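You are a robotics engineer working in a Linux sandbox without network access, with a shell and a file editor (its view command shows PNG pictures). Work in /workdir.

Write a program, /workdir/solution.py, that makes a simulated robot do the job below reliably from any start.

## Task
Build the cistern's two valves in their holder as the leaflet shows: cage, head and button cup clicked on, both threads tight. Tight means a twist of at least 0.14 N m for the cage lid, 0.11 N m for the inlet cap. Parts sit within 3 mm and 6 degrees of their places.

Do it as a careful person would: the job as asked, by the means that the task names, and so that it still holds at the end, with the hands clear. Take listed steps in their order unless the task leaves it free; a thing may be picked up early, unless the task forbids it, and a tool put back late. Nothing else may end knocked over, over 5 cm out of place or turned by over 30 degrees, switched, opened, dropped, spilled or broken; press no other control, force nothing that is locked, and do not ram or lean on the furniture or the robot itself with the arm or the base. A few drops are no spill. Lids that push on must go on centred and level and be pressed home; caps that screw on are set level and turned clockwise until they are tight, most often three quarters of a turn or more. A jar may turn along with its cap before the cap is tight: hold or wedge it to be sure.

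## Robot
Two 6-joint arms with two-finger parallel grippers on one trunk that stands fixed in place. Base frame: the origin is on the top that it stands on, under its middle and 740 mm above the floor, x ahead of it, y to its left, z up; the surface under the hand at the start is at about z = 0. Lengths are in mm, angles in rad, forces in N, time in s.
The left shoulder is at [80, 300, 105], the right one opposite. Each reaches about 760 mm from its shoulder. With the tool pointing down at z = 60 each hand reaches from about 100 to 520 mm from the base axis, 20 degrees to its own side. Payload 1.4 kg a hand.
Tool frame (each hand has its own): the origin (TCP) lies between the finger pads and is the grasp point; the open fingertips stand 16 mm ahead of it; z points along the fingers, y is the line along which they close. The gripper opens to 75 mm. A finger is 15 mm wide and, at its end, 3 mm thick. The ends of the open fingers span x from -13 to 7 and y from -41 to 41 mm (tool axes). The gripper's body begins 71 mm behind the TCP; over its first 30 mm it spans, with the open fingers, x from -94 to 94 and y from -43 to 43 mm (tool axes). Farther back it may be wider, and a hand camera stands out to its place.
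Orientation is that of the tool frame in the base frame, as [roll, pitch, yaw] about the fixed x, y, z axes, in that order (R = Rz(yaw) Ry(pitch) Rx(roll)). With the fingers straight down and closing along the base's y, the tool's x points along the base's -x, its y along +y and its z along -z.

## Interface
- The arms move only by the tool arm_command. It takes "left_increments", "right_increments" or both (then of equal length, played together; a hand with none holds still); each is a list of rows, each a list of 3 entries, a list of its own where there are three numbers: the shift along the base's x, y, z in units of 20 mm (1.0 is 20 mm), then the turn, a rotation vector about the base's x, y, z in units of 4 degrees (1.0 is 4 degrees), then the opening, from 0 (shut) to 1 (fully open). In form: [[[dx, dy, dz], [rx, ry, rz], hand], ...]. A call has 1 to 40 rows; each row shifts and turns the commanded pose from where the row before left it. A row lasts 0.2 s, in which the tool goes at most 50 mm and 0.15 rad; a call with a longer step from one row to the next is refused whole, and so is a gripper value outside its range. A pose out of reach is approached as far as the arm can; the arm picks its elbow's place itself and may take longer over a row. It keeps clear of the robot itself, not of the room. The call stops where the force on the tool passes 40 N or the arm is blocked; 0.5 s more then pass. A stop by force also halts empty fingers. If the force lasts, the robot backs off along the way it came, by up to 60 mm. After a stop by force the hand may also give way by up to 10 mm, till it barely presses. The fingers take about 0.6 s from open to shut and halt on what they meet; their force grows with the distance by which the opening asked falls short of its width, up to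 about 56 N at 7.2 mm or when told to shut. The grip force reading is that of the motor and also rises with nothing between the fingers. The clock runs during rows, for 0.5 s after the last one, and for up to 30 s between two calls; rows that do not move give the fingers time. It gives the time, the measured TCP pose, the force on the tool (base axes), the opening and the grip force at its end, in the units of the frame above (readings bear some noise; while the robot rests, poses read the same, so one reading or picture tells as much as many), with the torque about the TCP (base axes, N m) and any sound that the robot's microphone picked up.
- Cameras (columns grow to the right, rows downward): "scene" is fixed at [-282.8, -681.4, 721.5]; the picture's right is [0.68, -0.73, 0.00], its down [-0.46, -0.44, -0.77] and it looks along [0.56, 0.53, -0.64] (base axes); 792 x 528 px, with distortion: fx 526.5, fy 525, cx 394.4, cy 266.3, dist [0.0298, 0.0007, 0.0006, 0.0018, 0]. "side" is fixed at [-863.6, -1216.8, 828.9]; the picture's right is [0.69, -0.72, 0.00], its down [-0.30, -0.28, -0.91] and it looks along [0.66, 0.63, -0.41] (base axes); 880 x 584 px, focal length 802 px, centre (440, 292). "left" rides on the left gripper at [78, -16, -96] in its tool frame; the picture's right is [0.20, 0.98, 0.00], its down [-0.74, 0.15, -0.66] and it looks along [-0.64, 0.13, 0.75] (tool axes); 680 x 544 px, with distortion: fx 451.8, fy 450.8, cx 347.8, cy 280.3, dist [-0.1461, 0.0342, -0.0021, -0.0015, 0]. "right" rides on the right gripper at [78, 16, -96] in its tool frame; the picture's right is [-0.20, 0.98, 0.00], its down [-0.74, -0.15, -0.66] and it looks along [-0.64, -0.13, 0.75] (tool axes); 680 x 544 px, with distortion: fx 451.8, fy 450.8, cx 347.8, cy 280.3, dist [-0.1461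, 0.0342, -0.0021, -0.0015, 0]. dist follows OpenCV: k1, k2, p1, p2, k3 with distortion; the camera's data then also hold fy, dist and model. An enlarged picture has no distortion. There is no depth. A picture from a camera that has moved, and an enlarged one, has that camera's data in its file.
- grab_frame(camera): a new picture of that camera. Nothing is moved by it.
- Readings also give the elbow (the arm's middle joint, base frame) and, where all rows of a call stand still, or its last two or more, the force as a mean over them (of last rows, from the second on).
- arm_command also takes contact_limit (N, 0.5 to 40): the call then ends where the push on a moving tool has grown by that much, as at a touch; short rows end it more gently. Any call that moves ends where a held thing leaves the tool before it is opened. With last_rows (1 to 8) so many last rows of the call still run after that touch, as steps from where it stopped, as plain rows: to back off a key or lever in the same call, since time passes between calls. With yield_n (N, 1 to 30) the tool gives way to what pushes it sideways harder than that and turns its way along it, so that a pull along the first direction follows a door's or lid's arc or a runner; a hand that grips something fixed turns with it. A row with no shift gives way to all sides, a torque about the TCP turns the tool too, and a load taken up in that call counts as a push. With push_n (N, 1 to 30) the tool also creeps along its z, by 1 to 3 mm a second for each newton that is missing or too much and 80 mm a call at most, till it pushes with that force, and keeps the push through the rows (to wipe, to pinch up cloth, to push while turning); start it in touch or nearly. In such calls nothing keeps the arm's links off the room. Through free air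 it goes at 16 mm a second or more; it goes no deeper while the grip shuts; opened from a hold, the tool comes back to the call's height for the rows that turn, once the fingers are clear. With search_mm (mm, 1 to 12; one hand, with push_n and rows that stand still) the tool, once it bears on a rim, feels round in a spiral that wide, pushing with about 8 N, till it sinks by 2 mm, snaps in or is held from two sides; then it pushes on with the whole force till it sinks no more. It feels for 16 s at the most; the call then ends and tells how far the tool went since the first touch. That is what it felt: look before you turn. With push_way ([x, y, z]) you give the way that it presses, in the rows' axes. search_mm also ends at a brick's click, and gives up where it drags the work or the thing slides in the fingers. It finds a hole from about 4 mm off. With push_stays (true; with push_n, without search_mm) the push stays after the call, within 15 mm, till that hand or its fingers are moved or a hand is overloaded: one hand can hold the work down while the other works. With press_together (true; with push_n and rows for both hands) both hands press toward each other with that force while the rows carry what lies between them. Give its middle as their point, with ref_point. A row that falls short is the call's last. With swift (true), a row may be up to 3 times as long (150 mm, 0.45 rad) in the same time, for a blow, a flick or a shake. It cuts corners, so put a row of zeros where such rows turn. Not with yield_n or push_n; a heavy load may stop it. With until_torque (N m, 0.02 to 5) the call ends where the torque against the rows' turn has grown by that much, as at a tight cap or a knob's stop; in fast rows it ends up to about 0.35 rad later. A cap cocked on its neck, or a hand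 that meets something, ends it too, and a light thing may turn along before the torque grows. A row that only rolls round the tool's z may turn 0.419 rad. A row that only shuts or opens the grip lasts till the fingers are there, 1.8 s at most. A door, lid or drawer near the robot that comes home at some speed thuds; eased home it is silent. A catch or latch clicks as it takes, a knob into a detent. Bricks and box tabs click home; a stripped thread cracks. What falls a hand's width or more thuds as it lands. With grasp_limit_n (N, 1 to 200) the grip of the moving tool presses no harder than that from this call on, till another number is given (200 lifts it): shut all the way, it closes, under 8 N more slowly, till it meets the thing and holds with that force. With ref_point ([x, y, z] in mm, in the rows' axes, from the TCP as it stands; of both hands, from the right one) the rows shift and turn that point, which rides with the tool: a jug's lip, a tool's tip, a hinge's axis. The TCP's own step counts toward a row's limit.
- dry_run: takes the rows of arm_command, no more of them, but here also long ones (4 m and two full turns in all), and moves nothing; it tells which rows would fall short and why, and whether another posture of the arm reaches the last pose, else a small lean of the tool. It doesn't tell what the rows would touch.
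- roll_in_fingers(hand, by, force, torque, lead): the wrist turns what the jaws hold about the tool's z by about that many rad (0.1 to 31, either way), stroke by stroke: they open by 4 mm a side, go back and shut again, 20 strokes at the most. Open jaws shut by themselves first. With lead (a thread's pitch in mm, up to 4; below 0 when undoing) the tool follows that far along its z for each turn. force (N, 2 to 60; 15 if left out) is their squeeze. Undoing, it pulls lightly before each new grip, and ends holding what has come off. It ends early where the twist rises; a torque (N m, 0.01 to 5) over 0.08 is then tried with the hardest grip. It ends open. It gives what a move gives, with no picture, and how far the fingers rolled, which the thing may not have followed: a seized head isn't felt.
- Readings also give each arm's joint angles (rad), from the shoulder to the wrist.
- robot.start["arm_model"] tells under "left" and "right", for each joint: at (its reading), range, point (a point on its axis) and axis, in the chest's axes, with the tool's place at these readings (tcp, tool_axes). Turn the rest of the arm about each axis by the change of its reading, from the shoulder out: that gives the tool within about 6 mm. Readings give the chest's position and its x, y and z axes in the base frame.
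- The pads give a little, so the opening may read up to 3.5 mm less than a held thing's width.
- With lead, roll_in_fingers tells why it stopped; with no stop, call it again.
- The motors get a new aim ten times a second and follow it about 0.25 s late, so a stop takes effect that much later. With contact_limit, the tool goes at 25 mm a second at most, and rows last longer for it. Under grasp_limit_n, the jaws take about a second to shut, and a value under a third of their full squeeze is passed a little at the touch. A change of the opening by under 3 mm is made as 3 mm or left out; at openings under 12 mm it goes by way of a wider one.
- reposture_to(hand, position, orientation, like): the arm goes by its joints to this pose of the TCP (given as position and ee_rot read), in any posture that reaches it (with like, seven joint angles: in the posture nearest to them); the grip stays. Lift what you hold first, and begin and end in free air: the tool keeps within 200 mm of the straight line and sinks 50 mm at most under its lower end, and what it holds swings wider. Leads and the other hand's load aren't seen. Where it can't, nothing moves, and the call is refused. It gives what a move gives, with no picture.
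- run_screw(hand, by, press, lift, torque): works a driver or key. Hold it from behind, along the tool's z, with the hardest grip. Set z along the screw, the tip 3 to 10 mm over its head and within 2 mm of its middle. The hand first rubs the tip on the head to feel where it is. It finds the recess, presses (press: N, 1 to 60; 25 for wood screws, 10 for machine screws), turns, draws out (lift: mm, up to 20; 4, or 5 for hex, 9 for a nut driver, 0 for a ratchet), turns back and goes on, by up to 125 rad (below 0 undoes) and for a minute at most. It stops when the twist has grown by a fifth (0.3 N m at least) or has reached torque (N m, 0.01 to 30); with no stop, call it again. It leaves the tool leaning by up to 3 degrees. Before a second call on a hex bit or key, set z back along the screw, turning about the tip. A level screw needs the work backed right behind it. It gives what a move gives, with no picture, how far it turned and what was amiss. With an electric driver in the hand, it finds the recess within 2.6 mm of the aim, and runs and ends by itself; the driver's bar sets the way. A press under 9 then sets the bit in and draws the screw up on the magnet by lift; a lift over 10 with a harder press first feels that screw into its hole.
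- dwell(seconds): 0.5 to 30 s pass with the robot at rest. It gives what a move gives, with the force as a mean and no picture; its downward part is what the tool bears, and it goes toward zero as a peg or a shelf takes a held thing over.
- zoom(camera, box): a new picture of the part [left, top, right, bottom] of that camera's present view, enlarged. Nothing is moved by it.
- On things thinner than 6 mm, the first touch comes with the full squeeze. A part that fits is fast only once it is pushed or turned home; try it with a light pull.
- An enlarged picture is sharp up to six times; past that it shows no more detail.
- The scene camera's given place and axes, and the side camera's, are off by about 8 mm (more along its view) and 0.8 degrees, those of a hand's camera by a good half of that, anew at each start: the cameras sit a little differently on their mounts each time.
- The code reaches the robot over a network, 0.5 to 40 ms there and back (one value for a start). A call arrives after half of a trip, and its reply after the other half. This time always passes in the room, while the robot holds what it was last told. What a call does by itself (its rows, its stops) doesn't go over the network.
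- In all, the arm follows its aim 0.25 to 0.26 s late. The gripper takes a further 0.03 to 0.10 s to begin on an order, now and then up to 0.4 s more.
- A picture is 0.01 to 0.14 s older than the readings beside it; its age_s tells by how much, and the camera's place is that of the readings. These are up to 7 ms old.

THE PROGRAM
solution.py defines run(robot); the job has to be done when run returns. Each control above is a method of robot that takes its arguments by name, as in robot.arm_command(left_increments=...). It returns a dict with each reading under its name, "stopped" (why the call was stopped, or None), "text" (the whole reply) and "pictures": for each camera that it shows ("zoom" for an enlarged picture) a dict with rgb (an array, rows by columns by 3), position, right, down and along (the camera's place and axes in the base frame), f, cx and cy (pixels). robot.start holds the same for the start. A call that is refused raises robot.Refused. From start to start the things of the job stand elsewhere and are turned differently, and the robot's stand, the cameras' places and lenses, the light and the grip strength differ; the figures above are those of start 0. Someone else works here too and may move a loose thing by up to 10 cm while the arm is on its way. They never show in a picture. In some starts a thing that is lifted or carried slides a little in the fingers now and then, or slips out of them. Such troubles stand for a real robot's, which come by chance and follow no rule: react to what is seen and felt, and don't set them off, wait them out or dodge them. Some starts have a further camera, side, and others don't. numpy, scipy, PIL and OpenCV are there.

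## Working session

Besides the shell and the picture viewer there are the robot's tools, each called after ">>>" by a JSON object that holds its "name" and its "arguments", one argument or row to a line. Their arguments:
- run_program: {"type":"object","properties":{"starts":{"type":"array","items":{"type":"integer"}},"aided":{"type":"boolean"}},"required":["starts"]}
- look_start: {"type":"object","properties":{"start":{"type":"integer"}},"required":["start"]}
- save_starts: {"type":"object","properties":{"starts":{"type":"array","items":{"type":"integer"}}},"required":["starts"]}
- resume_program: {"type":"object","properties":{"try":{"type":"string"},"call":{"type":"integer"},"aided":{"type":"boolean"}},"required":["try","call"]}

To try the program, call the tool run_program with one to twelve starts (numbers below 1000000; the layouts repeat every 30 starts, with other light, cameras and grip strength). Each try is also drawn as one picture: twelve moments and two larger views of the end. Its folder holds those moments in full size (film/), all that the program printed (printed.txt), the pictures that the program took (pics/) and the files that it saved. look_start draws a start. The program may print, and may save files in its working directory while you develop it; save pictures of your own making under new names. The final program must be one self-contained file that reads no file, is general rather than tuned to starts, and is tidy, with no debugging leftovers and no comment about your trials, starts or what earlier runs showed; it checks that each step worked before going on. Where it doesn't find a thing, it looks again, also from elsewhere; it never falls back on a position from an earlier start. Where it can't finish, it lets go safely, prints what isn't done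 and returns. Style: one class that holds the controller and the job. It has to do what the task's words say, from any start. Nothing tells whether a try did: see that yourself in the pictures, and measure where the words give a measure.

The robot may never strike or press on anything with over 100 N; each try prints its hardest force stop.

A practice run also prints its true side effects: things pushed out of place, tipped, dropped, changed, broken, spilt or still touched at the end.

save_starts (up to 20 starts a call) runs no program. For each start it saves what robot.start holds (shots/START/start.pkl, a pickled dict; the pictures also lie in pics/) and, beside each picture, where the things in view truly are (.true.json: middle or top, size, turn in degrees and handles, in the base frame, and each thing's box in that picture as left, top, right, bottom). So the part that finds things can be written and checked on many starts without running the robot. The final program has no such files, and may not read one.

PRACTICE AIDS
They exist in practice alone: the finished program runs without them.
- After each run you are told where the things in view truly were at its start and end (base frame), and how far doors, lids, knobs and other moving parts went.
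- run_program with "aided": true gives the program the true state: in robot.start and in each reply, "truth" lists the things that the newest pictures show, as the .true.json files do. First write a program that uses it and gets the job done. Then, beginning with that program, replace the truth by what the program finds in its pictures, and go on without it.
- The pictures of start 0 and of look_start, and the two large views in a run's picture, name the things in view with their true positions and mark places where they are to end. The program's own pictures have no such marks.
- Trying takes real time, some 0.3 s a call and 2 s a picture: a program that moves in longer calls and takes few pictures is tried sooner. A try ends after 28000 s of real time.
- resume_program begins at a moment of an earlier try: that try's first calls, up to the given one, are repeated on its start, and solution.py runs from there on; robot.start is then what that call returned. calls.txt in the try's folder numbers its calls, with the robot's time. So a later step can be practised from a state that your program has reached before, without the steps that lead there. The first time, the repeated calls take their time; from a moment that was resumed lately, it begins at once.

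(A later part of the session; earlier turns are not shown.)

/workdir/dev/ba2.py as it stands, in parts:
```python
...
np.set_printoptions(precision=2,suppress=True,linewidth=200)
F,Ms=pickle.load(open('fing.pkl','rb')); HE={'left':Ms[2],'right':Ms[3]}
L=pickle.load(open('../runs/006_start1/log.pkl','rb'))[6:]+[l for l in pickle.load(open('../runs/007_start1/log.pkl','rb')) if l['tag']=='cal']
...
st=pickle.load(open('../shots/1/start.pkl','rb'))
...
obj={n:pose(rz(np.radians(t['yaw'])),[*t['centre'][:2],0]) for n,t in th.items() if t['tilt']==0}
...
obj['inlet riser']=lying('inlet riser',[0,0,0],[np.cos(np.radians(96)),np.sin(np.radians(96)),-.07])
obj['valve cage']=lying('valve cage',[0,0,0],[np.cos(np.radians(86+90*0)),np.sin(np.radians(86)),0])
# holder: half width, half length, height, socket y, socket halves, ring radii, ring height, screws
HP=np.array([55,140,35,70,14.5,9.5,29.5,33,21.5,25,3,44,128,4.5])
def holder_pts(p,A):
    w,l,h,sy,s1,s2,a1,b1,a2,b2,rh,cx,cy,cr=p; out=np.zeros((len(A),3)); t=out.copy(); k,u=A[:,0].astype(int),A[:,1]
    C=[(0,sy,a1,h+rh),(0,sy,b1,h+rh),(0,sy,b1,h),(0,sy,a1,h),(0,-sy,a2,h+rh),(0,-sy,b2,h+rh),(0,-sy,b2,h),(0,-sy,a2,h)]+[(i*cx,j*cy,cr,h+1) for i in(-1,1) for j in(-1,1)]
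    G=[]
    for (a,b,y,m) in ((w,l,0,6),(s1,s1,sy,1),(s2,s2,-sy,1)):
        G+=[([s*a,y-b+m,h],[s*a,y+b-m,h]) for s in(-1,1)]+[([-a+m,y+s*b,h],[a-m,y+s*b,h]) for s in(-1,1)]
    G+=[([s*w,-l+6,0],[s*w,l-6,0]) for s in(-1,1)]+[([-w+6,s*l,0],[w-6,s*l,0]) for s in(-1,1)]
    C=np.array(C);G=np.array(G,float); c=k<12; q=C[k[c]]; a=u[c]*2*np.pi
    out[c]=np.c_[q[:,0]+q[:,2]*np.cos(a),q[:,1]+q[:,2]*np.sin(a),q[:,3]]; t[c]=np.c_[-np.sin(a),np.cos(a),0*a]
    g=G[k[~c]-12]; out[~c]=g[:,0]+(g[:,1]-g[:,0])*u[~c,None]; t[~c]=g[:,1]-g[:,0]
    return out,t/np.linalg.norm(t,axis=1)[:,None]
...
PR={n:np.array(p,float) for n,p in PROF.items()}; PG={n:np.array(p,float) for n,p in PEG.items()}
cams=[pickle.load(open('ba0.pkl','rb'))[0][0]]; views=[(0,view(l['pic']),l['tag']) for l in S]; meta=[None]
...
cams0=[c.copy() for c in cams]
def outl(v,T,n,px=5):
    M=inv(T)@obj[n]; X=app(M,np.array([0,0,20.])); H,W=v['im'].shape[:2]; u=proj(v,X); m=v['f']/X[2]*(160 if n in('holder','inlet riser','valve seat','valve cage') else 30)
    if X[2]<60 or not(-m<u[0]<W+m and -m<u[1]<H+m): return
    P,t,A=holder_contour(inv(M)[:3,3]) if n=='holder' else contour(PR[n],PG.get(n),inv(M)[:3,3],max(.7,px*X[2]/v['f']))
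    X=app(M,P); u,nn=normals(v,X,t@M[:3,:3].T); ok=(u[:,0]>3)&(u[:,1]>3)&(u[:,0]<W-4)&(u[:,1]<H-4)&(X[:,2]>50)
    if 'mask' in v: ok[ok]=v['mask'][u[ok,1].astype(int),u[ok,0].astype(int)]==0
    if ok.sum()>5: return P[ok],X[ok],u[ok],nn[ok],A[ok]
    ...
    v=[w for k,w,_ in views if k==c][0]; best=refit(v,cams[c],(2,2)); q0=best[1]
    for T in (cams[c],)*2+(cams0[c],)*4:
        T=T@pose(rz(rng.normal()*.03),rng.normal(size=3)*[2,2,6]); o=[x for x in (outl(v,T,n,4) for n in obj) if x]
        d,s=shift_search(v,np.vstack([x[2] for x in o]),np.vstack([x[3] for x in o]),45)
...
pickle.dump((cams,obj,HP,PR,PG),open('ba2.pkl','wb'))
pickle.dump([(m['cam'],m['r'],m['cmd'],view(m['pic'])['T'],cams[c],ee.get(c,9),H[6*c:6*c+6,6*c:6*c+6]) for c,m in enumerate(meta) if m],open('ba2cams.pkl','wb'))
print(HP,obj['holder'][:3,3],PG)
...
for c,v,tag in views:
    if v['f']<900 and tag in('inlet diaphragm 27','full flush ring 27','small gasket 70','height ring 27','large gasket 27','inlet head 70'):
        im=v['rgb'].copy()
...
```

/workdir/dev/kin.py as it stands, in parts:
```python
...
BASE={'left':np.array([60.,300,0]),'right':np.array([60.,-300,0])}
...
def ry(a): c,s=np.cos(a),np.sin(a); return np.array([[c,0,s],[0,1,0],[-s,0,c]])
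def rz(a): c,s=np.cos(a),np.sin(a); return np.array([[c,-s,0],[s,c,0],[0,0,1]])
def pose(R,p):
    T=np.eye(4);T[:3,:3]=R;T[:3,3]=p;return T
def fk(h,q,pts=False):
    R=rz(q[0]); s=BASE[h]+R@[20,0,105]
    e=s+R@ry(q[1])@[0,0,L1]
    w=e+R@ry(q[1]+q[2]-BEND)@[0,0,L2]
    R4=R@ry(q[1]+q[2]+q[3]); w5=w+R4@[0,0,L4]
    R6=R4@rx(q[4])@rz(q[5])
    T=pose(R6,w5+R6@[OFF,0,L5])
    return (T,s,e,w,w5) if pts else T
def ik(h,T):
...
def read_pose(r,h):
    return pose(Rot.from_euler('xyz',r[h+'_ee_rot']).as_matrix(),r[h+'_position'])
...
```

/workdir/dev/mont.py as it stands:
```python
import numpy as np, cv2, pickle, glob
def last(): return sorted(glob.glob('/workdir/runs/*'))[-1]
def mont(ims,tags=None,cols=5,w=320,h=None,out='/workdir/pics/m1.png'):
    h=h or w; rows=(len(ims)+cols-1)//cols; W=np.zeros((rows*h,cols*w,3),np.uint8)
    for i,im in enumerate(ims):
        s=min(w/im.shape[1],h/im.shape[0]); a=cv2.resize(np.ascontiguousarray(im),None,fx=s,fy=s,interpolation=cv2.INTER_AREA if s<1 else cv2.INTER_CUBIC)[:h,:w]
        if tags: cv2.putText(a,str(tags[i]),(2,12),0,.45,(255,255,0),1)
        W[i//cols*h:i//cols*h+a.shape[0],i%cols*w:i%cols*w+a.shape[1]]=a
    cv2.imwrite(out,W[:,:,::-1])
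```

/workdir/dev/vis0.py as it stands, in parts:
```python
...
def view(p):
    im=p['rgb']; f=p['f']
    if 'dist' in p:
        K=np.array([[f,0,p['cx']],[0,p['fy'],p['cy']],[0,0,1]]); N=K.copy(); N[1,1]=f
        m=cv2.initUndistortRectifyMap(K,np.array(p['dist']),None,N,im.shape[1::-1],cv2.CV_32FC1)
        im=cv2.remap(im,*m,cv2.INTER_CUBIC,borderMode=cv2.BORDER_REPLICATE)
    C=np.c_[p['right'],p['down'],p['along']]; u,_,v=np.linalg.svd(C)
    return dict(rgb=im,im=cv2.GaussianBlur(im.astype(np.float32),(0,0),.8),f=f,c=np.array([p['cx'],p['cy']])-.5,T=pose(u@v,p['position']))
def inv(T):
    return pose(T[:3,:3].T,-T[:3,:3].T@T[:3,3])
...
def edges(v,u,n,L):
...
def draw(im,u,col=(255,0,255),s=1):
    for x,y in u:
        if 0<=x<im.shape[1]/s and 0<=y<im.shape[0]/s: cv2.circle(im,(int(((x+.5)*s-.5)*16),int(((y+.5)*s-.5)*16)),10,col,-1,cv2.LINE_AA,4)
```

View /workdir/pics/m1.png

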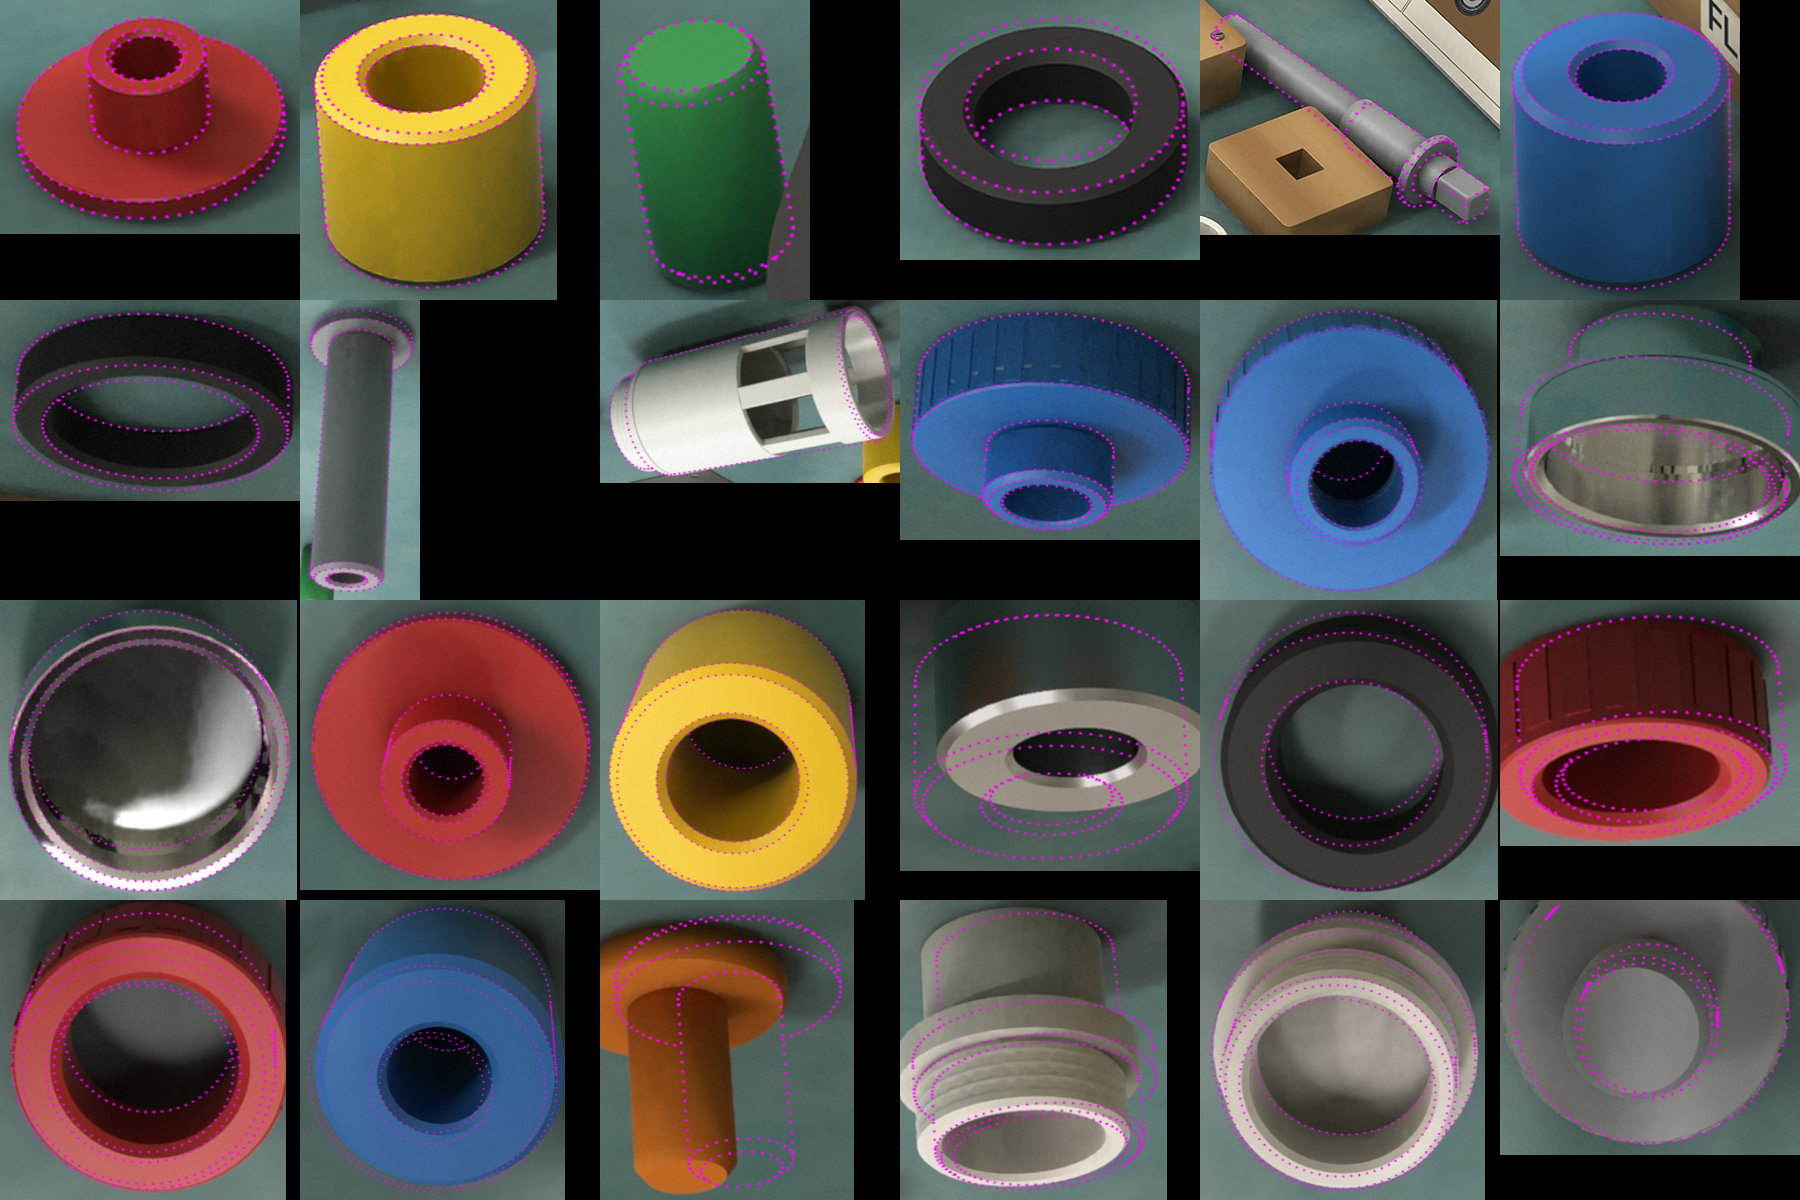

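```bash
cd /workdir/dev; cat > t1.py <<'E'
import sys; sys.argv=['x','[]']
src=open('ba2.py').read().split('def refit')[0]; exec(src)
ims=[]
for c,v,tag in views:
    if c==0 and tag in('inlet riser','inlet float','valve seat') or c in(30,43,60):
        im=v['rgb'].copy()
        for n in obj:
            x=outl(v,cams[c],n,5)
            if x: draw(im,x[2])
        ims.append(im)
mont(ims,None,3,640,470)
print(inv(view(st['pictures']['scene'])['T'])@cams[0])
E
python3 t1.py
```

```text
[[ 1.   -0.01  0.01 -0.2 ]
 [ 0.01  1.   -0.   -1.17]
 [-0.01  0.    1.   -8.31]
 [ 0.    0.    0.    1.  ]]
```

View /workdir/pics/m1.png

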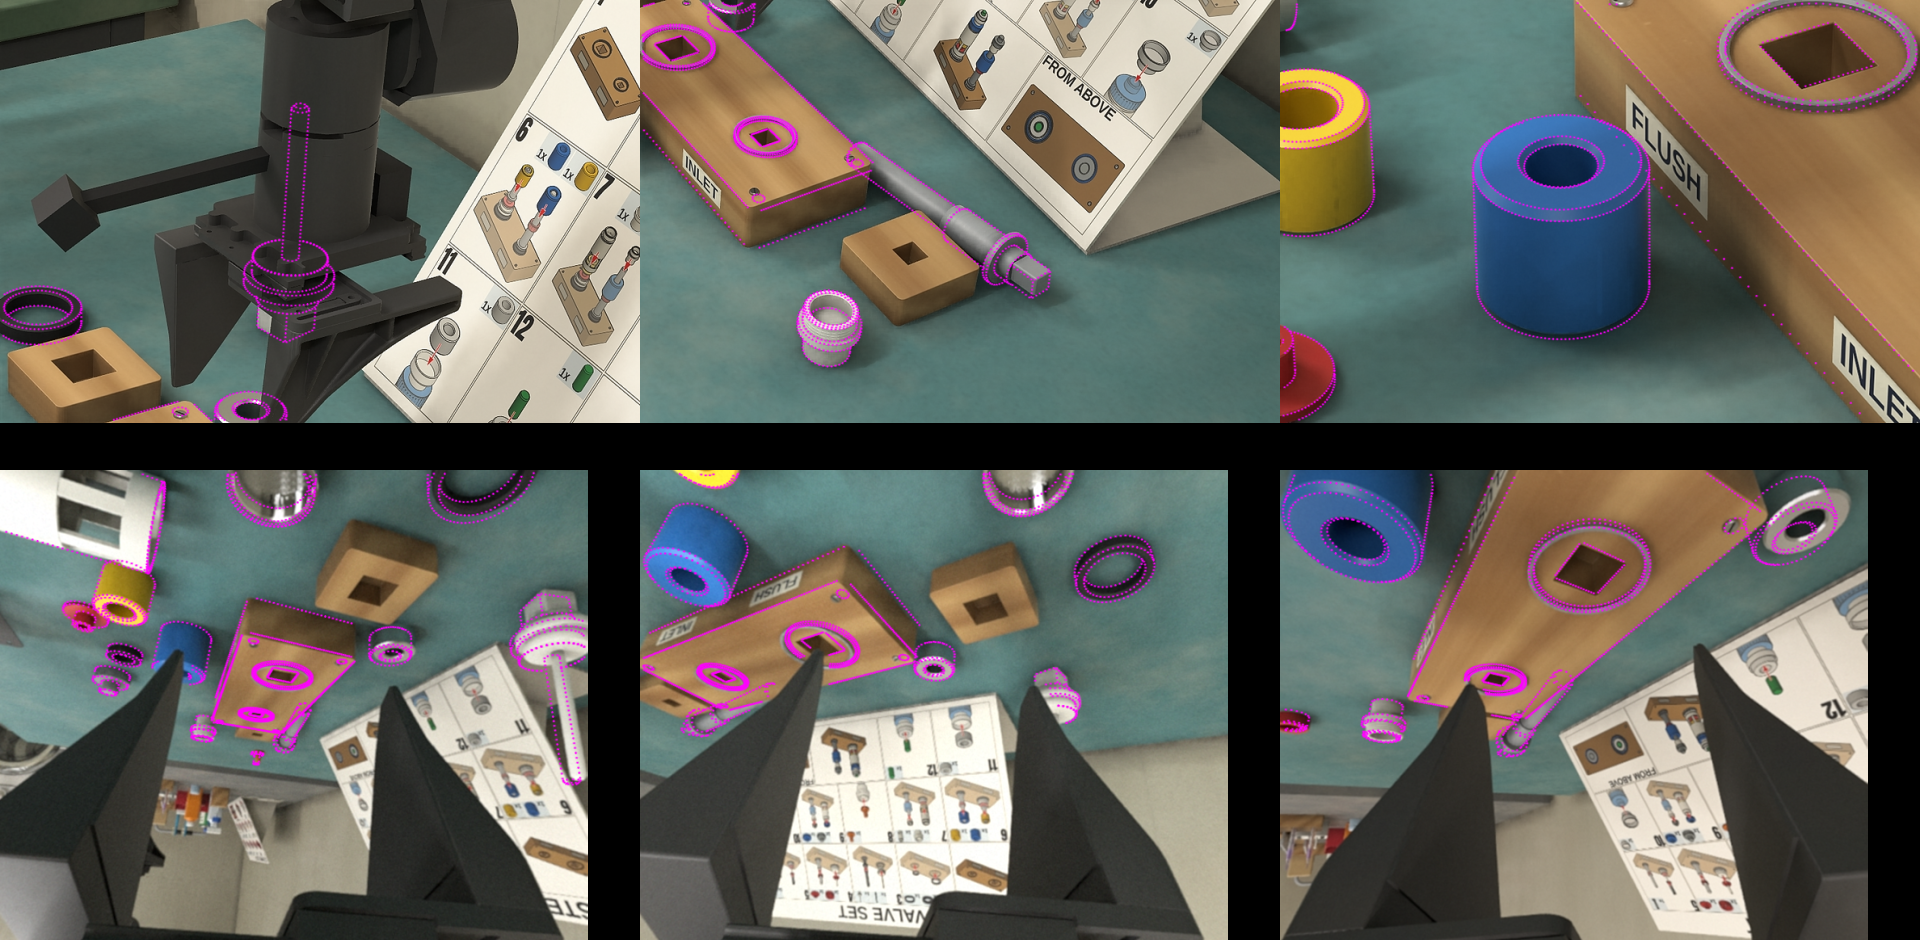

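```bash
cd /workdir/dev; cat > t1.py <<'E'
import sys; sys.argv=['x','[]']
src=open('ba2.py').read().split('def refit')[0]; exec(src)
V=[v for c,v,t in views if c==0 and t in('inlet riser','inlet float','inlet head','full flush ring','valve cage')]
HP[:4]=[55,135,40,68]; HP[11:13]=[44,124]; obj['holder'][:2,3]+=[-2,-3]
for Ls in (24,20,16,12,10,8,6,5,4,3,3,3):
    H=0;b=0
    for v in V:
        x=outl(v,cams[0],'holder')
        if not x: continue
        P,X,u,nn,A=x; o,g=edges(v,u,nn,Ls); w=np.minimum(g/5,1)**2/(1+(o/(Ls*.5))**2)
        a=np.c_[nn,-(nn*X[:,:2]).sum(1)/X[:,2]]*v['f']/X[:,2:]; ao=a@(inv(cams[0])@obj['holder'])[:3,:3]
        Js=np.array([((holder_pts(HP+e,A)[0]-P)*ao).sum(1) for e in np.eye(len(HP))]).T
        if Ls>5: Js[:,[6,7,8,9,10,13]]=0
        J=np.c_[np.cross(P,ao)[:,2],ao[:,:2],Js]; H=H+J.T*w@J; b=b+J.T*w@o
    d=np.linalg.solve(H+np.eye(len(b)),b); obj['holder']=obj['holder']@pose(rz(d[0]),[d[1],d[2],0]); HP=HP+d[3:]
print(HP,obj['holder'])
ims=[]
for v in V[:3]:
    im=v['rgb'].copy(); draw(im,outl(v,cams[0],'holder')[2][::2]); ims.append(im)
mont(ims,None,3,640,424)
pickle.dump((cams,obj,HP,PR,PG),open('ba2.pkl','wb'))
E
python3 t1.py
```

```text
[ 54.86 137.19  39.23  67.53  14.05   8.54  29.73  31.83  21.43  23.74   2.96  41.84 123.17   4.23] [[   1.      0.      0.    390.09]
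 [  -0.      1.     -0.   -322.17]
 [  -0.      0.      1.      0.  ]
 [   0.      0.      0.      1.  ]]
```

View /workdir/pics/m1.png

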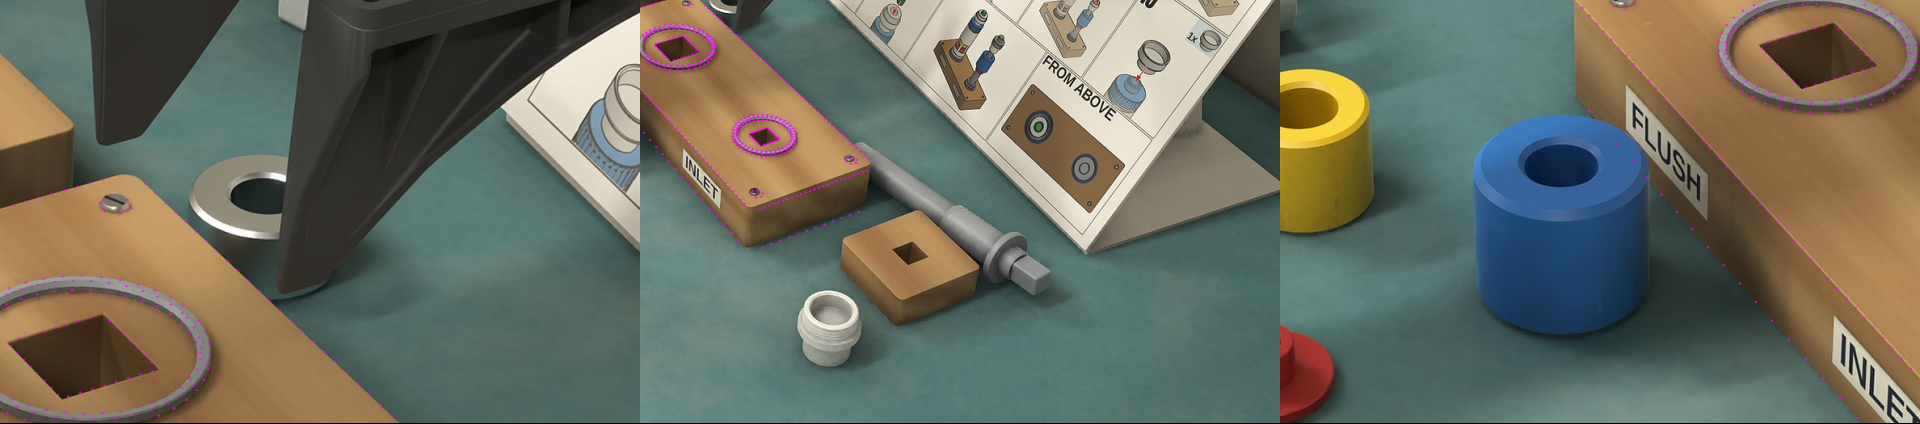

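```bash
cd /workdir/dev; python3 - <<'E'
s=open('ba2.py').read()
s=s.replace("cx,cy,cr=p;","cx,cy,cr,y0=p;").replace("(i*cx,j*cy,cr,h+1)","(i*cx,y0+j*cy,cr,h+1)").replace("((w,l,0,6),","((w,l,y0,6),")
s=s.replace("G+=[([s*w,-l+6,0],[s*w,l-6,0]) for s in(-1,1)]+[([-w+6,s*l,0],[w-6,s*l,0]) for s in(-1,1)]","G+=[([s*w,y0-l+6,0],[s*w,y0+l-6,0]) for s in(-1,1)]+[([-w+6,y0+s*l,0],[w-6,y0+s*l,0]) for s in(-1,1)]")
s=s.replace("T=T@pose(rz(rng.normal()*.03)","T=T@pose(rz(rng.normal()*.02)").replace("(cams[c],)*2+(cams0[c],)*4","(cams[c],)*1+(cams0[c],)*3")
open('ba2.py','w').write(s)
s=open('t1.py').read()
s=s.replace("HP[:4]=[55,135,40,68]; HP[11:13]=[44,124]; obj['holder'][:2,3]+=[-2,-3]","HP=np.r_[HP,2.5]; HP[1]=135; HP[12]=122").replace("(24,20,16,12,10,","(12,10,")
open('t1.py','w').write(s)
E
python3 t1.py;  RE=1 python3 ba2.py "[(4,0),(4,1),(4,1),(3,1),(3,1),(3,1),(2,1),(2,1)]" 'large gasket' 'small gasket' 'inlet cap' 'inlet diaphragm' 'height ring' | tail -24
```

```text
[ 54.84 135.03  39.32  68.18  14.05   8.5   29.64  31.79  22.31  22.92   3.06  41.96 122.19   4.11   2.98] [[   1.      0.      0.    390.01]
 [  -0.      1.     -0.   -323.09]
 [  -0.      0.      1.      0.  ]
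 [   0.      0.      0.      1.  ]]
  0.29 0.2  0.24 0.31 0.29 0.35 0.45 0.49 0.15 0.2  0.29 0.37 0.52 0.4  0.21 0.13 0.6  0.26]
 [0.56 0.46 0.59 0.48 0.58 0.45 0.6  0.52 0.56 0.58 0.62 0.46 0.53 0.4  0.32 0.39 0.39 0.63 0.36 0.31 0.46 0.3  0.53 0.58 0.46 0.53 0.43 0.5  0.47 0.44 0.52 0.43 0.5  0.51 0.49 0.42 0.5  0.4  0.5
  0.42 0.5  0.48 0.5  0.52 0.52 0.49 0.53 0.5  0.52 0.45 0.49 0.61 0.63 0.58 0.52 0.67 0.53 0.34 0.53 0.48 0.47 0.37 0.39 0.46 0.56 0.47 0.53 0.61 0.54 0.54 0.58 0.58 0.59 0.46 0.59 0.52 0.49 0.58
  0.5  0.47 0.5  0.5  0.5  0.45 0.47 0.53 0.54 0.49 0.59 0.63 0.52 0.53 0.53 0.53 0.6  0.54]]
4 0.37; 4 0.37; 4 0.35; 3 0.29; 3 0.28; 3 0.28; 2 0.21; 2 0.21; 
bad []
[ 54.94 134.99  39.29  67.94  13.95   8.47  29.25  31.84  22.67  23.3    2.87  41.96 122.     4.07   2.81] [ 389.89 -323.03    0.  ] {'valve seat': array([12.86, 22.  ]), 'inlet riser': array([ 7.8, 22. ])}
large gasket [-0.21  0.05] [(20.6, 0.0), (28.0, 0.0), (28.0, 9.4), (20.6, 9.4)]
valve seat [-0.04 -0.24] [(0.0, 22.0), (19.7, 22.0), (19.7, 32.4), (28.1, 32.4), (28.1, 39.5), (23.3, 39.5), (23.3, 50.8), (23.2, 50.9), (5.3, 50.9), (5.3, 151.0), (3.5, 153.0), (0.0, 153.0)]
flush seal [-0.02  0.18] [(5.5, 0.0), (21.0, 0.0), (21.0, 3.3), (9.2, 3.3), (9.2, 15.8), (6.3, 15.8), (5.5, 15.0)]
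lift tube [-0.13 -0.1 ] [(5.3, 0.0), (17.0, 0.0), (17.0, 3.4), (10.9, 3.4), (10.9, 84.3), (9.6, 85.8), (6.2, 85.8), (5.3, 85.1)]
flush float [0.39 0.19] [(11.6, 0.0), (21.5, 0.0), (21.5, 34.3), (20.0, 35.8), (13.1, 35.8), (11.6, 34.3)]
full flush ring [0.27 0.19] [(9.4, 0.0), (20.3, 0.0), (21.0, 0.6), (21.0, 20.1), (19.7, 21.5), (10.7, 21.5), (9.4, 20.3)]
half flush stud [-0.22 -0.03] [(0.0, 0.0), (8.0, 0.0), (8.9, 1.2), (8.9, 29.2), (7.7, 30.7), (0.0, 30.7)]
small gasket [ 0.15 -0.05] [(12.6, 0.0), (19.8, 0.0), (19.8, 10.2), (12.6, 10.2)]
height ring [0.03 0.12] [(11.0, 0.0), (16.6, 0.0), (16.6, 13.3), (16.5, 14.0), (12.1, 14.0), (11.0, 12.6)]
inlet float [-0.05  0.02] [(11.3, 0.0), (27.0, 0.0), (27.0, 45.2), (24.5, 47.7), (13.2, 47.7), (11.3, 46.0)]
inlet diaphragm [-0.08 -0.07] [(0.0, 0.0), (12.9, 0.0), (13.3, 0.5), (13.3, 3.6), (6.0, 3.6), (6.0, 25.0), (4.7, 26.1), (0.0, 26.1)]
cage lid [-0.01  0.03] [(8.9, 0.0), (28.0, 0.0), (28.0, 15.4), (13.0, 15.4), (13.0, 26.4), (11.7, 27.7), (8.9, 27.7)]
button cup [ 0.01 -0.15] [(0.0, 0.0), (17.0, 0.0), (17.0, 13.3), (24.6, 13.3), (24.6, 26.7), (24.6, 26.7), (22.8, 26.7), (21.5, 25.4), (21.5, 14.8), (0.0, 14.8)]
inlet head [-0.08 -0.15] [(0.0, 0.0), (16.0, 0.0), (16.0, 19.7), (21.0, 19.7), (21.0, 25.7), (18.0, 25.7), (18.0, 36.7), (17.0, 37.7), (14.9, 37.7), (14.9, 23.6), (0.0, 23.6)]
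inlet cap [  -0.      0.      1.    193.32 -430.19   -0.  ] [(0.0, 0.0), (22.3, 0.0), (22.3, 15.3), (11.1, 15.3), (11.1, 27.6), (10.1, 28.9), (0.0, 28.9)]
inlet riser [  -0.1     0.99   -0.06  484.63 -596.98   20.5 ] [(0.0, 18.8), (11.8, 18.8), (11.8, 31.3), (19.8, 31.3), (19.8, 33.6), (13.4, 33.6), (13.4, 80.8), (10.4, 80.8), (10.4, 189.8), (8.4, 192.0), (0.0, 192.0)]
valve cage [ -1.     0.06  -0.   263.87 -98.28  27.78] [(25.6, 0.0), (28.0, 0.0), (28.0, 105.8), (23.5, 105.8), (23.5, 119.5), (21.0, 119.5), (21.0, 104.0), (25.6, 104.0)]
```

View /workdir/pics/m1.png

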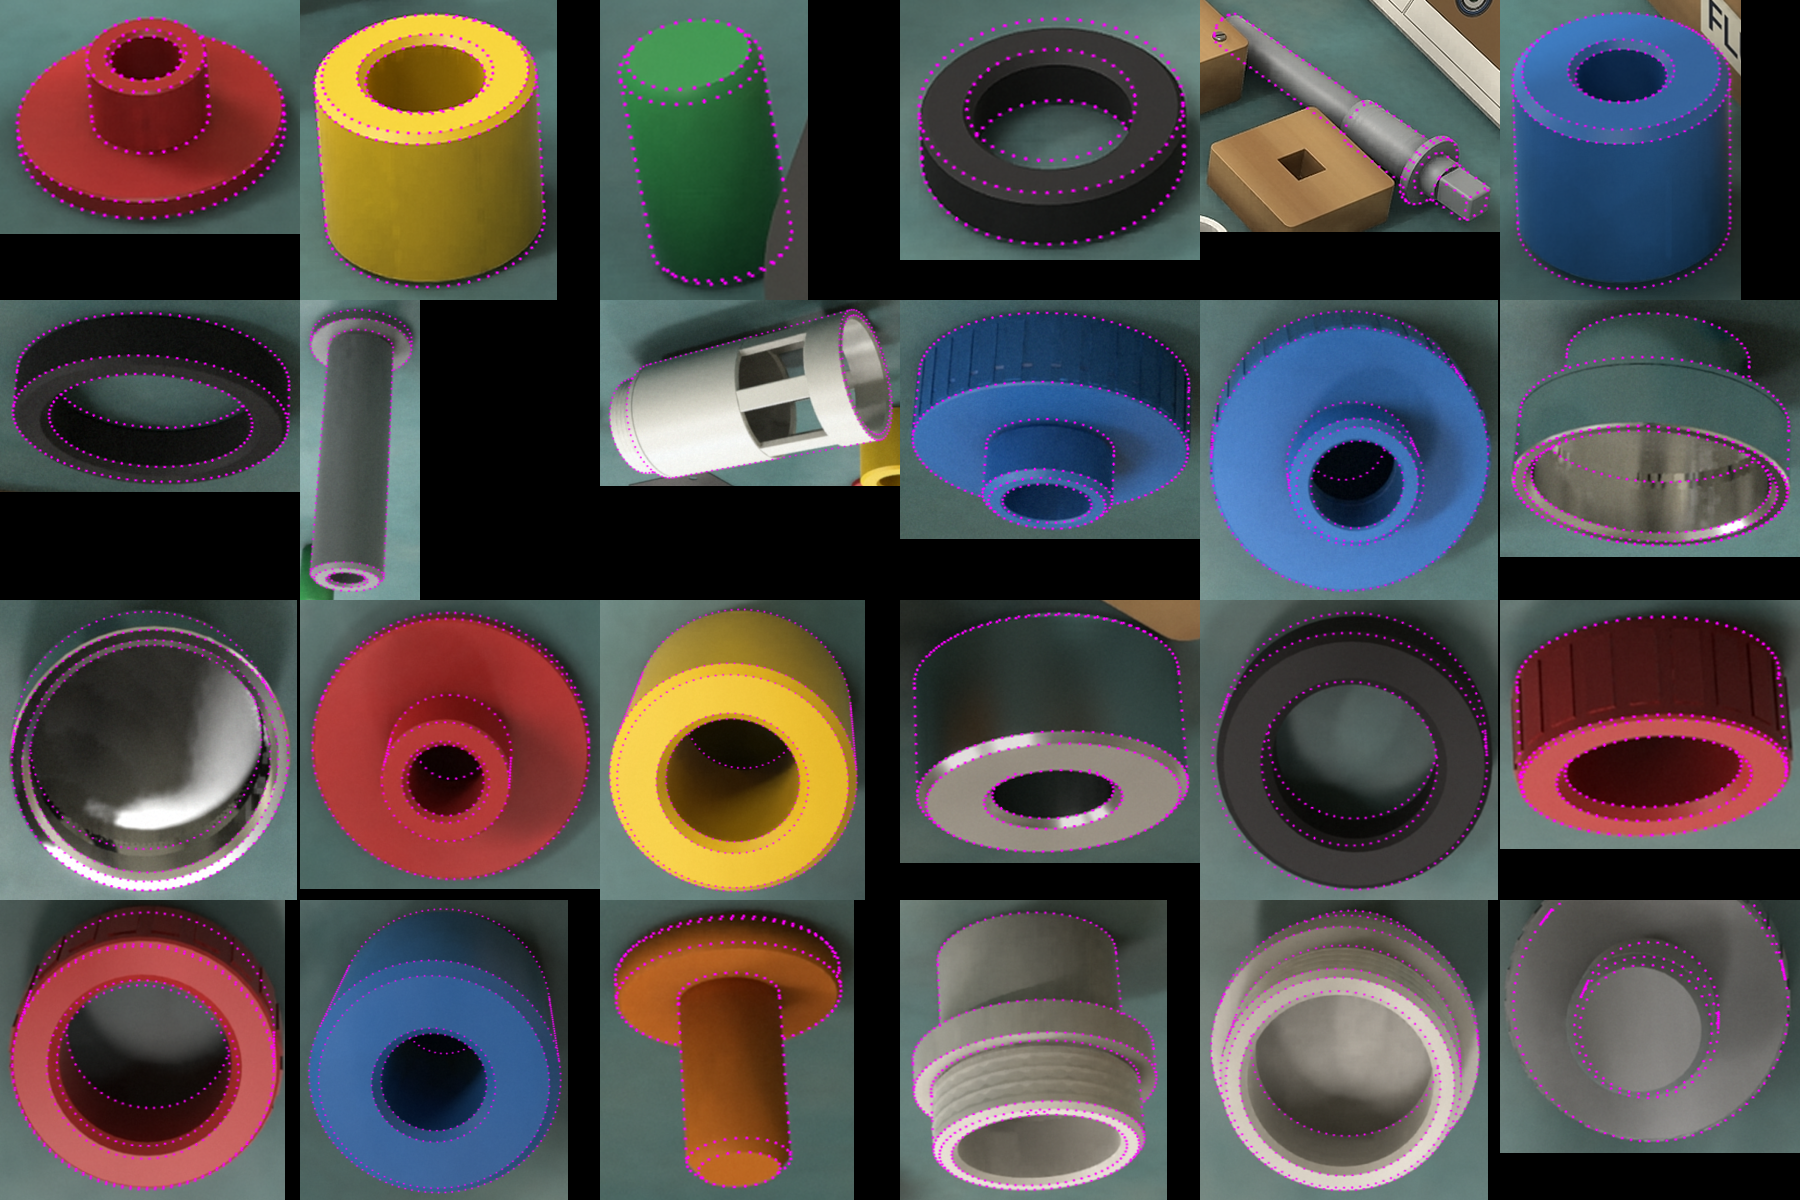

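```bash
cd /workdir/dev; cat > arm1.py <<'E'
from vis0 import *
import pickle
from scipy.optimize import least_squares
np.set_printoptions(precision=2,suppress=True,linewidth=200)
D=pickle.load(open('ba2cams.pkl','rb')); F,Ms=pickle.load(open('fing.pkl','rb')); HE={'left':Ms[2],'right':Ms[3]}
def err(A,B): E=inv(A)@B; return np.r_[np.degrees(Rot.from_matrix(E[:3,:3]).as_rotvec()),E[:3,3]]
def frames(h,q):
    T,s,e,w,w5=fk(h,q,True); R=rz(q[0]); R4=R@ry(q[1]+q[2]+q[3])
    return T,[BASE[h],s,e,w,w5,w5],[R[:,2],R[:,1],R[:,1],R[:,1],R4[:,0],T[:3,2]]
def torque(h,q):
    T,O,A=frames(h,q); C=[(O[1]+O[2])/2,(O[2]+O[3])/2,(O[3]+O[4])/2,O[4]+T[:3,2]*25,O[4]+T[:3,2]*80+T[:3,0]*4]; m=[1.47,.98,.47,.4,.6]
    return np.array([sum(np.cross(c-O[j],[0,0,-9.81e-3*mm])@A[j] for c,mm in list(zip(C,m))[max(j-1,0):]) for j in range(6)])
ims=[]
for h in ('right','left'):
    R=[d for d in D if d[0]==h]; Q=np.array([ik(h,read_pose(d[1],h)) for d in R]); Tt=[d[4]@HE[h] for d in R]
    Qt=np.array([ik(h,T) for T in Tt]); dq=np.degrees(Qt-Q); tau=np.array([torque(h,q) for q in Q]); dc=np.degrees(np.array([ik(h,d[2][h]) for d in R])-Q)
    E=np.array([err(read_pose(d[1],h),T) for d,T in zip(R,Tt)]); print(h,'tool err',E.mean(0),E.std(0)); print('dq',dq.mean(0),dq.std(0),'cmd-read',dc.mean(0),dc.std(0))
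    mv=np.r_[np.zeros((1,6)),np.diff(Q,axis=0)]
    for j in range(6):
      for X,name in ((tau,'tau'),(Q,'q')):
        im=np.full((200,300,3),255,np.uint8); x=X[:,j]; x=(x-x.min())/(np.ptp(x)+1e-9)
        for a,b,m in zip(x,dq[:,j],mv[:,j]): cv2.circle(im,(int(10+a*280),int(100-b*25)),2,(255,0,0) if m>0 else (0,0,255),-1)
        cv2.line(im,(0,100),(300,100),(0,0,0)); cv2.putText(im,f'{h} j{j+1} {name} {X[:,j].min():.1f}..{X[:,j].max():.1f}',(2,195),0,.4,(0,0,0)); ims.append(im)
from mont import mont
mont(ims[0:12:2]+ims[1:12:2]+ims[12::2]+ims[13::2],None,6,300,200)
E
python3 arm1.py
```

```text
right tool err [ 0.64 -0.35 -2.11  0.77 -1.85  1.5 ] [0.7  1.44 0.26 1.71 1.68 1.95]
dq [ 1.04  0.13  0.3   0.04  1.77 -1.05] [0.31 0.43 0.39 0.27 0.57 0.39] cmd-read [ 0.08  0.07 -0.15  0.12  0.07  0.  ] [0.19 0.27 0.33 0.28 0.23 0.3 ]
left tool err [-1.21 -0.   -0.04 -0.49 -2.31  1.65] [0.6  0.93 0.29 1.37 2.29 2.03]
dq [-1.11 -1.09  1.87 -1.94 -1.67 -1.26] [0.41 0.64 1.15 0.7  0.37 0.37] cmd-read [ 0.01  0.08 -0.22  0.22  0.02  0.09] [0.19 0.45 0.62 0.33 0.24 0.24]
```

View /workdir/pics/m1.png

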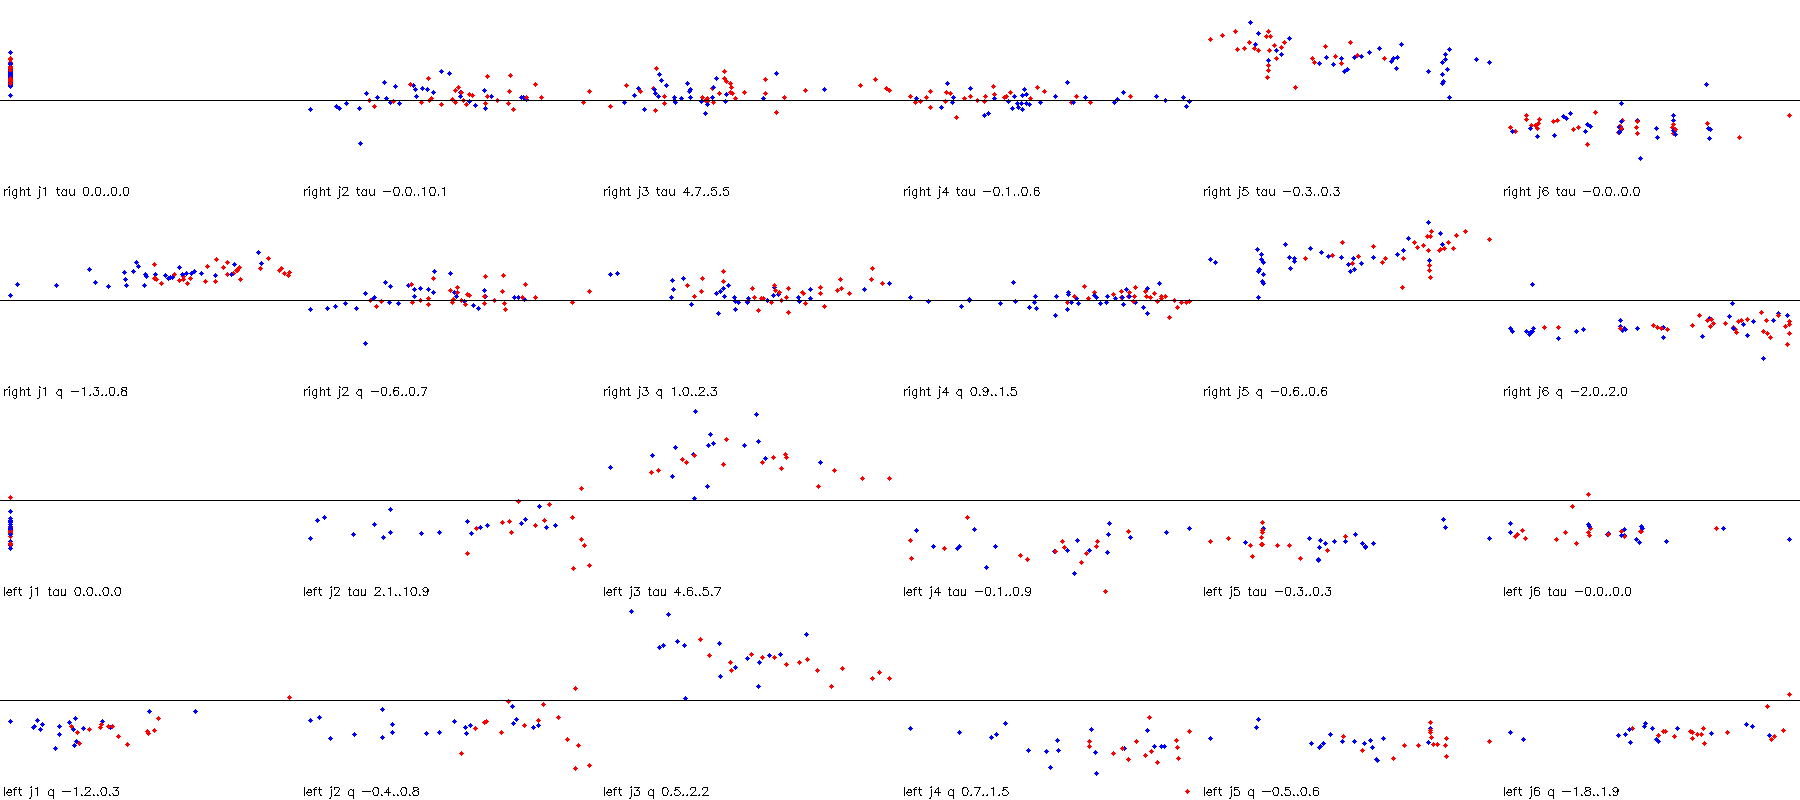

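```bash
cd /workdir/dev; cat > arm2.py <<'E'
exec(open('arm1.py').read().split('ims=[]')[0])
def jac(h,q):
    "columns: twists (turn, shift of TCP) in base axes"
    T,O,A=frames(h,q); p=T[:3,3]; tw=lambda a,o:np.r_[a,np.cross(a,p-o)]; sh=lambda a:np.r_[0,0,0,a]; tau=torque(h,q); I=np.eye(3); R=T[:3,:3]
    G={}
    G['off']=[tw(a,o)*.02 for a,o in zip(A,O)]
    G['flex']=[tw(a,o)*t*k for a,o,t,k in zip(A[1:5],O[1:5],tau[1:5],(.002,.002,.01,.01))]
    G['baset']=[sh(a)*5 for a in I]; G['baser']=[tw(a,O[0])*.005 for a in I[:2]]
    G['toolt']=[sh(a)*3 for a in R.T]; G['toolr']=[tw(a,p)*.008 for a in R.T[:2]]
    G['len']=[sh((O[i+1]-O[i])/np.linalg.norm(O[i+1]-O[i]))*2 for i in(1,2,3)]+[sh(rz(q[0])[:,0])*2,sh(A[1])*2]
    G['twist']=[tw(np.cross(A[i],A[i+1]) if i not in(1,2) else (O[i+1]-O[i])/260,O[i+1])*.005 for i in range(5)]
    G['gain']=[tw(a,o)*(x-x0)*.005 for a,o,x,x0 in zip(A,O,q,(0,.3,1.5,1.2,0,0))]
    G['back']=[tw(a,o)*np.tanh(t/.05)*.003 for a,o,t in zip(A[1:5],O[1:5],tau[1:5])]
    G['sin']=[tw(a,o)*f(x)*.003 for a,o,x in zip(A,O,q) for f in(np.sin,np.cos)]
    return G
for h in ('right','left'):
  for src in ('read','pic'):
    R=[d for d in D if d[0]==h]; 
    he=np.mean([inv(read_pose(d[1],h))@d[3] for d in R],0); he[:3,:3]=Rot.from_matrix(he[:3,:3]).as_matrix()
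    Tr=[read_pose(d[1],h) if src=='read' else d[3]@inv(he) for d in R]; Q=np.array([ik(h,T) for T in Tr]); Tt=[d[4]@HE[h] for d in R]
    E=np.array([np.r_[Rot.from_matrix(B[:3,:3]@A[:3,:3].T).as_rotvec(),B[:3,3]-A[:3,3]] for A,B in zip(Tr,Tt)]); G=[jac(h,q) for q in Q]
    mv=np.sign(np.r_[np.zeros((1,6)),np.diff(Q,axis=0)])
    dc=np.array([ik(h,d[2][h]) for d in R])-Q
    for g,m,c in zip(G,mv,dc): g['dir']=[x*s*.1 for x,s in zip(g['off'],m)]; g['lag']=[x*s*50 for x,s in zip(g['off'],c)]
    W=np.array([1/.002]*3+[1/.5]*3)
    b0='off baset'
    for keys in ('off',b0,b0+' toolt toolr',b0+' flex',b0+' toolt toolr flex',*[b0+' toolt toolr flex '+k for k in('baser','len','twist','gain','back','sin','dir','lag')]) if src=='pic' else (b0+' toolt toolr flex',):
        J=np.array([np.array(sum((g[k] for k in keys.split()),[])).T for g in G]); w=np.ones(len(E))
        for it in range(6):
            A=(J*W[:,None]*w[:,None,None]).reshape(-1,J.shape[2]); x=np.linalg.solve(A.T@A+np.eye(J.shape[2]),A.T@(E*W*w[:,None]).ravel()); r=E-J@x; w=1/np.sqrt(1+((r*W)**2).sum(1)/9)
        print(h,src,keys[-22:].rjust(22),'rot',np.degrees(np.median(np.linalg.norm(r[:,:3],axis=1))).round(3),'pos',np.median(np.linalg.norm(r[:,3:],axis=1)).round(2),np.percentile(np.linalg.norm(r[:,3:],axis=1),90).round(2),x[-18:] if keys.endswith('toolr flex') else x[18:])
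E
python3 arm2.py
```

```text
right read baset toolt toolr flex rot 0.351 pos 0.82 1.67 [ 0.41 -0.11  0.    0.13  1.46 -1.44  0.22  0.55 -0.42  0.18 -0.04 -0.49  0.08 -0.06  0.13  0.35  0.36 -2.04]
right pic                    off rot 0.355 pos 1.53 2.89 []
right pic              off baset rot 0.372 pos 1.07 2.24 []
right pic  off baset toolt toolr rot 0.378 pos 0.75 1.75 []
right pic         off baset flex rot 0.321 pos 1.12 2.79 []
right pic baset toolt toolr flex rot 0.322 pos 0.8 1.46 [ 0.42 -0.13  0.04  0.09  1.5  -1.44  0.31  0.44 -0.37  0.28 -0.   -0.53  0.07 -0.02  0.16  0.37  0.31 -2.14]
right pic toolt toolr flex baser rot 0.153 pos 0.58 1.05 [ 0.53 -4.77]
right pic t toolt toolr flex len rot 0.342 pos 0.69 1.43 [-0.47  0.23  1.11 -0.18 -0.13]
right pic toolt toolr flex twist rot 0.325 pos 0.81 1.48 [-0.01 -0.05 -0.12 -0.11  0.3 ]
right pic  toolt toolr flex gain rot 0.332 pos 0.79 1.43 [ 0.05 -0.36 -0.46 -0.21  1.19 -0.1 ]
right pic  toolt toolr flex back rot 0.333 pos 0.73 1.43 [0.17 0.01 0.24 0.54]
right pic t toolt toolr flex sin rot 0.32 pos 0.8 1.44 [ 0.01 -0.24 -0.27 -0.33 -0.18  0.7  -0.05  0.2   0.95 -1.05 -0.34  0.03]
right pic t toolt toolr flex dir rot 0.325 pos 0.68 1.35 [-0.59 -0.13 -0.04 -0.04 -0.07 -0.52]
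right pic t toolt toolr flex lag rot 0.336 pos 0.75 1.42 [-0.09  0.05  0.05  0.02  0.11 -0.09]
left read baset toolt toolr flex rot 0.163 pos 0.87 2.11 [-0.23 -0.36 -0.94 -0.74 -1.04 -0.38 -1.06 -0.34 -0.14  0.35 -0.14  0.6  -0.4  -0.02  0.5   1.33  0.74  1.02]
left pic                    off rot 0.401 pos 2.86 3.89 []
left pic              off baset rot 0.276 pos 1.54 3.15 []
left pic  off baset toolt toolr rot 0.225 pos 1.13 2.19 []
left pic         off baset flex rot 0.179 pos 1.15 2.63 []
left pic baset toolt toolr flex rot 0.151 pos 0.93 2.1 [-0.22 -0.37 -0.85 -0.79 -1.02 -0.38 -0.99 -0.52 -0.16  0.59 -0.21  0.47 -0.37  0.06  0.51  1.15  0.79  1.01]
left pic toolt toolr flex baser rot 0.131 pos 0.62 1.48 [ 0.72 -2.01]
left pic t toolt toolr flex len rot 0.15 pos 0.95 2.05 [-0.32 -0.35 -0.41  0.07 -0.15]
left pic toolt toolr flex twist rot 0.141 pos 0.95 2.12 [-1.2   0.32  0.3   0.56 -0.38]
left pic  toolt toolr flex gain rot 0.152 pos 0.97 1.99 [-0.5  -0.27 -0.43 -0.62 -0.57 -0.18]
left pic  toolt toolr flex back rot 0.151 pos 0.9 2.12 [-0.05 -0.12  0.02  0.18]
left pic t toolt toolr flex sin rot 0.159 pos 0.91 2.02 [-0.25 -1.19 -0.2  -0.26 -0.3   0.68 -0.39  0.5  -0.5   0.09 -0.03  0.77]
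left pic t toolt toolr flex dir rot 0.174 pos 0.88 1.75 [-0.68 -0.13 -0.26 -0.22 -0.19 -0.09]
left pic t toolt toolr flex lag rot 0.165 pos 0.96 1.96 [ 0.05 -0.06 -0.03 -0.04  0.15  0.07]
```

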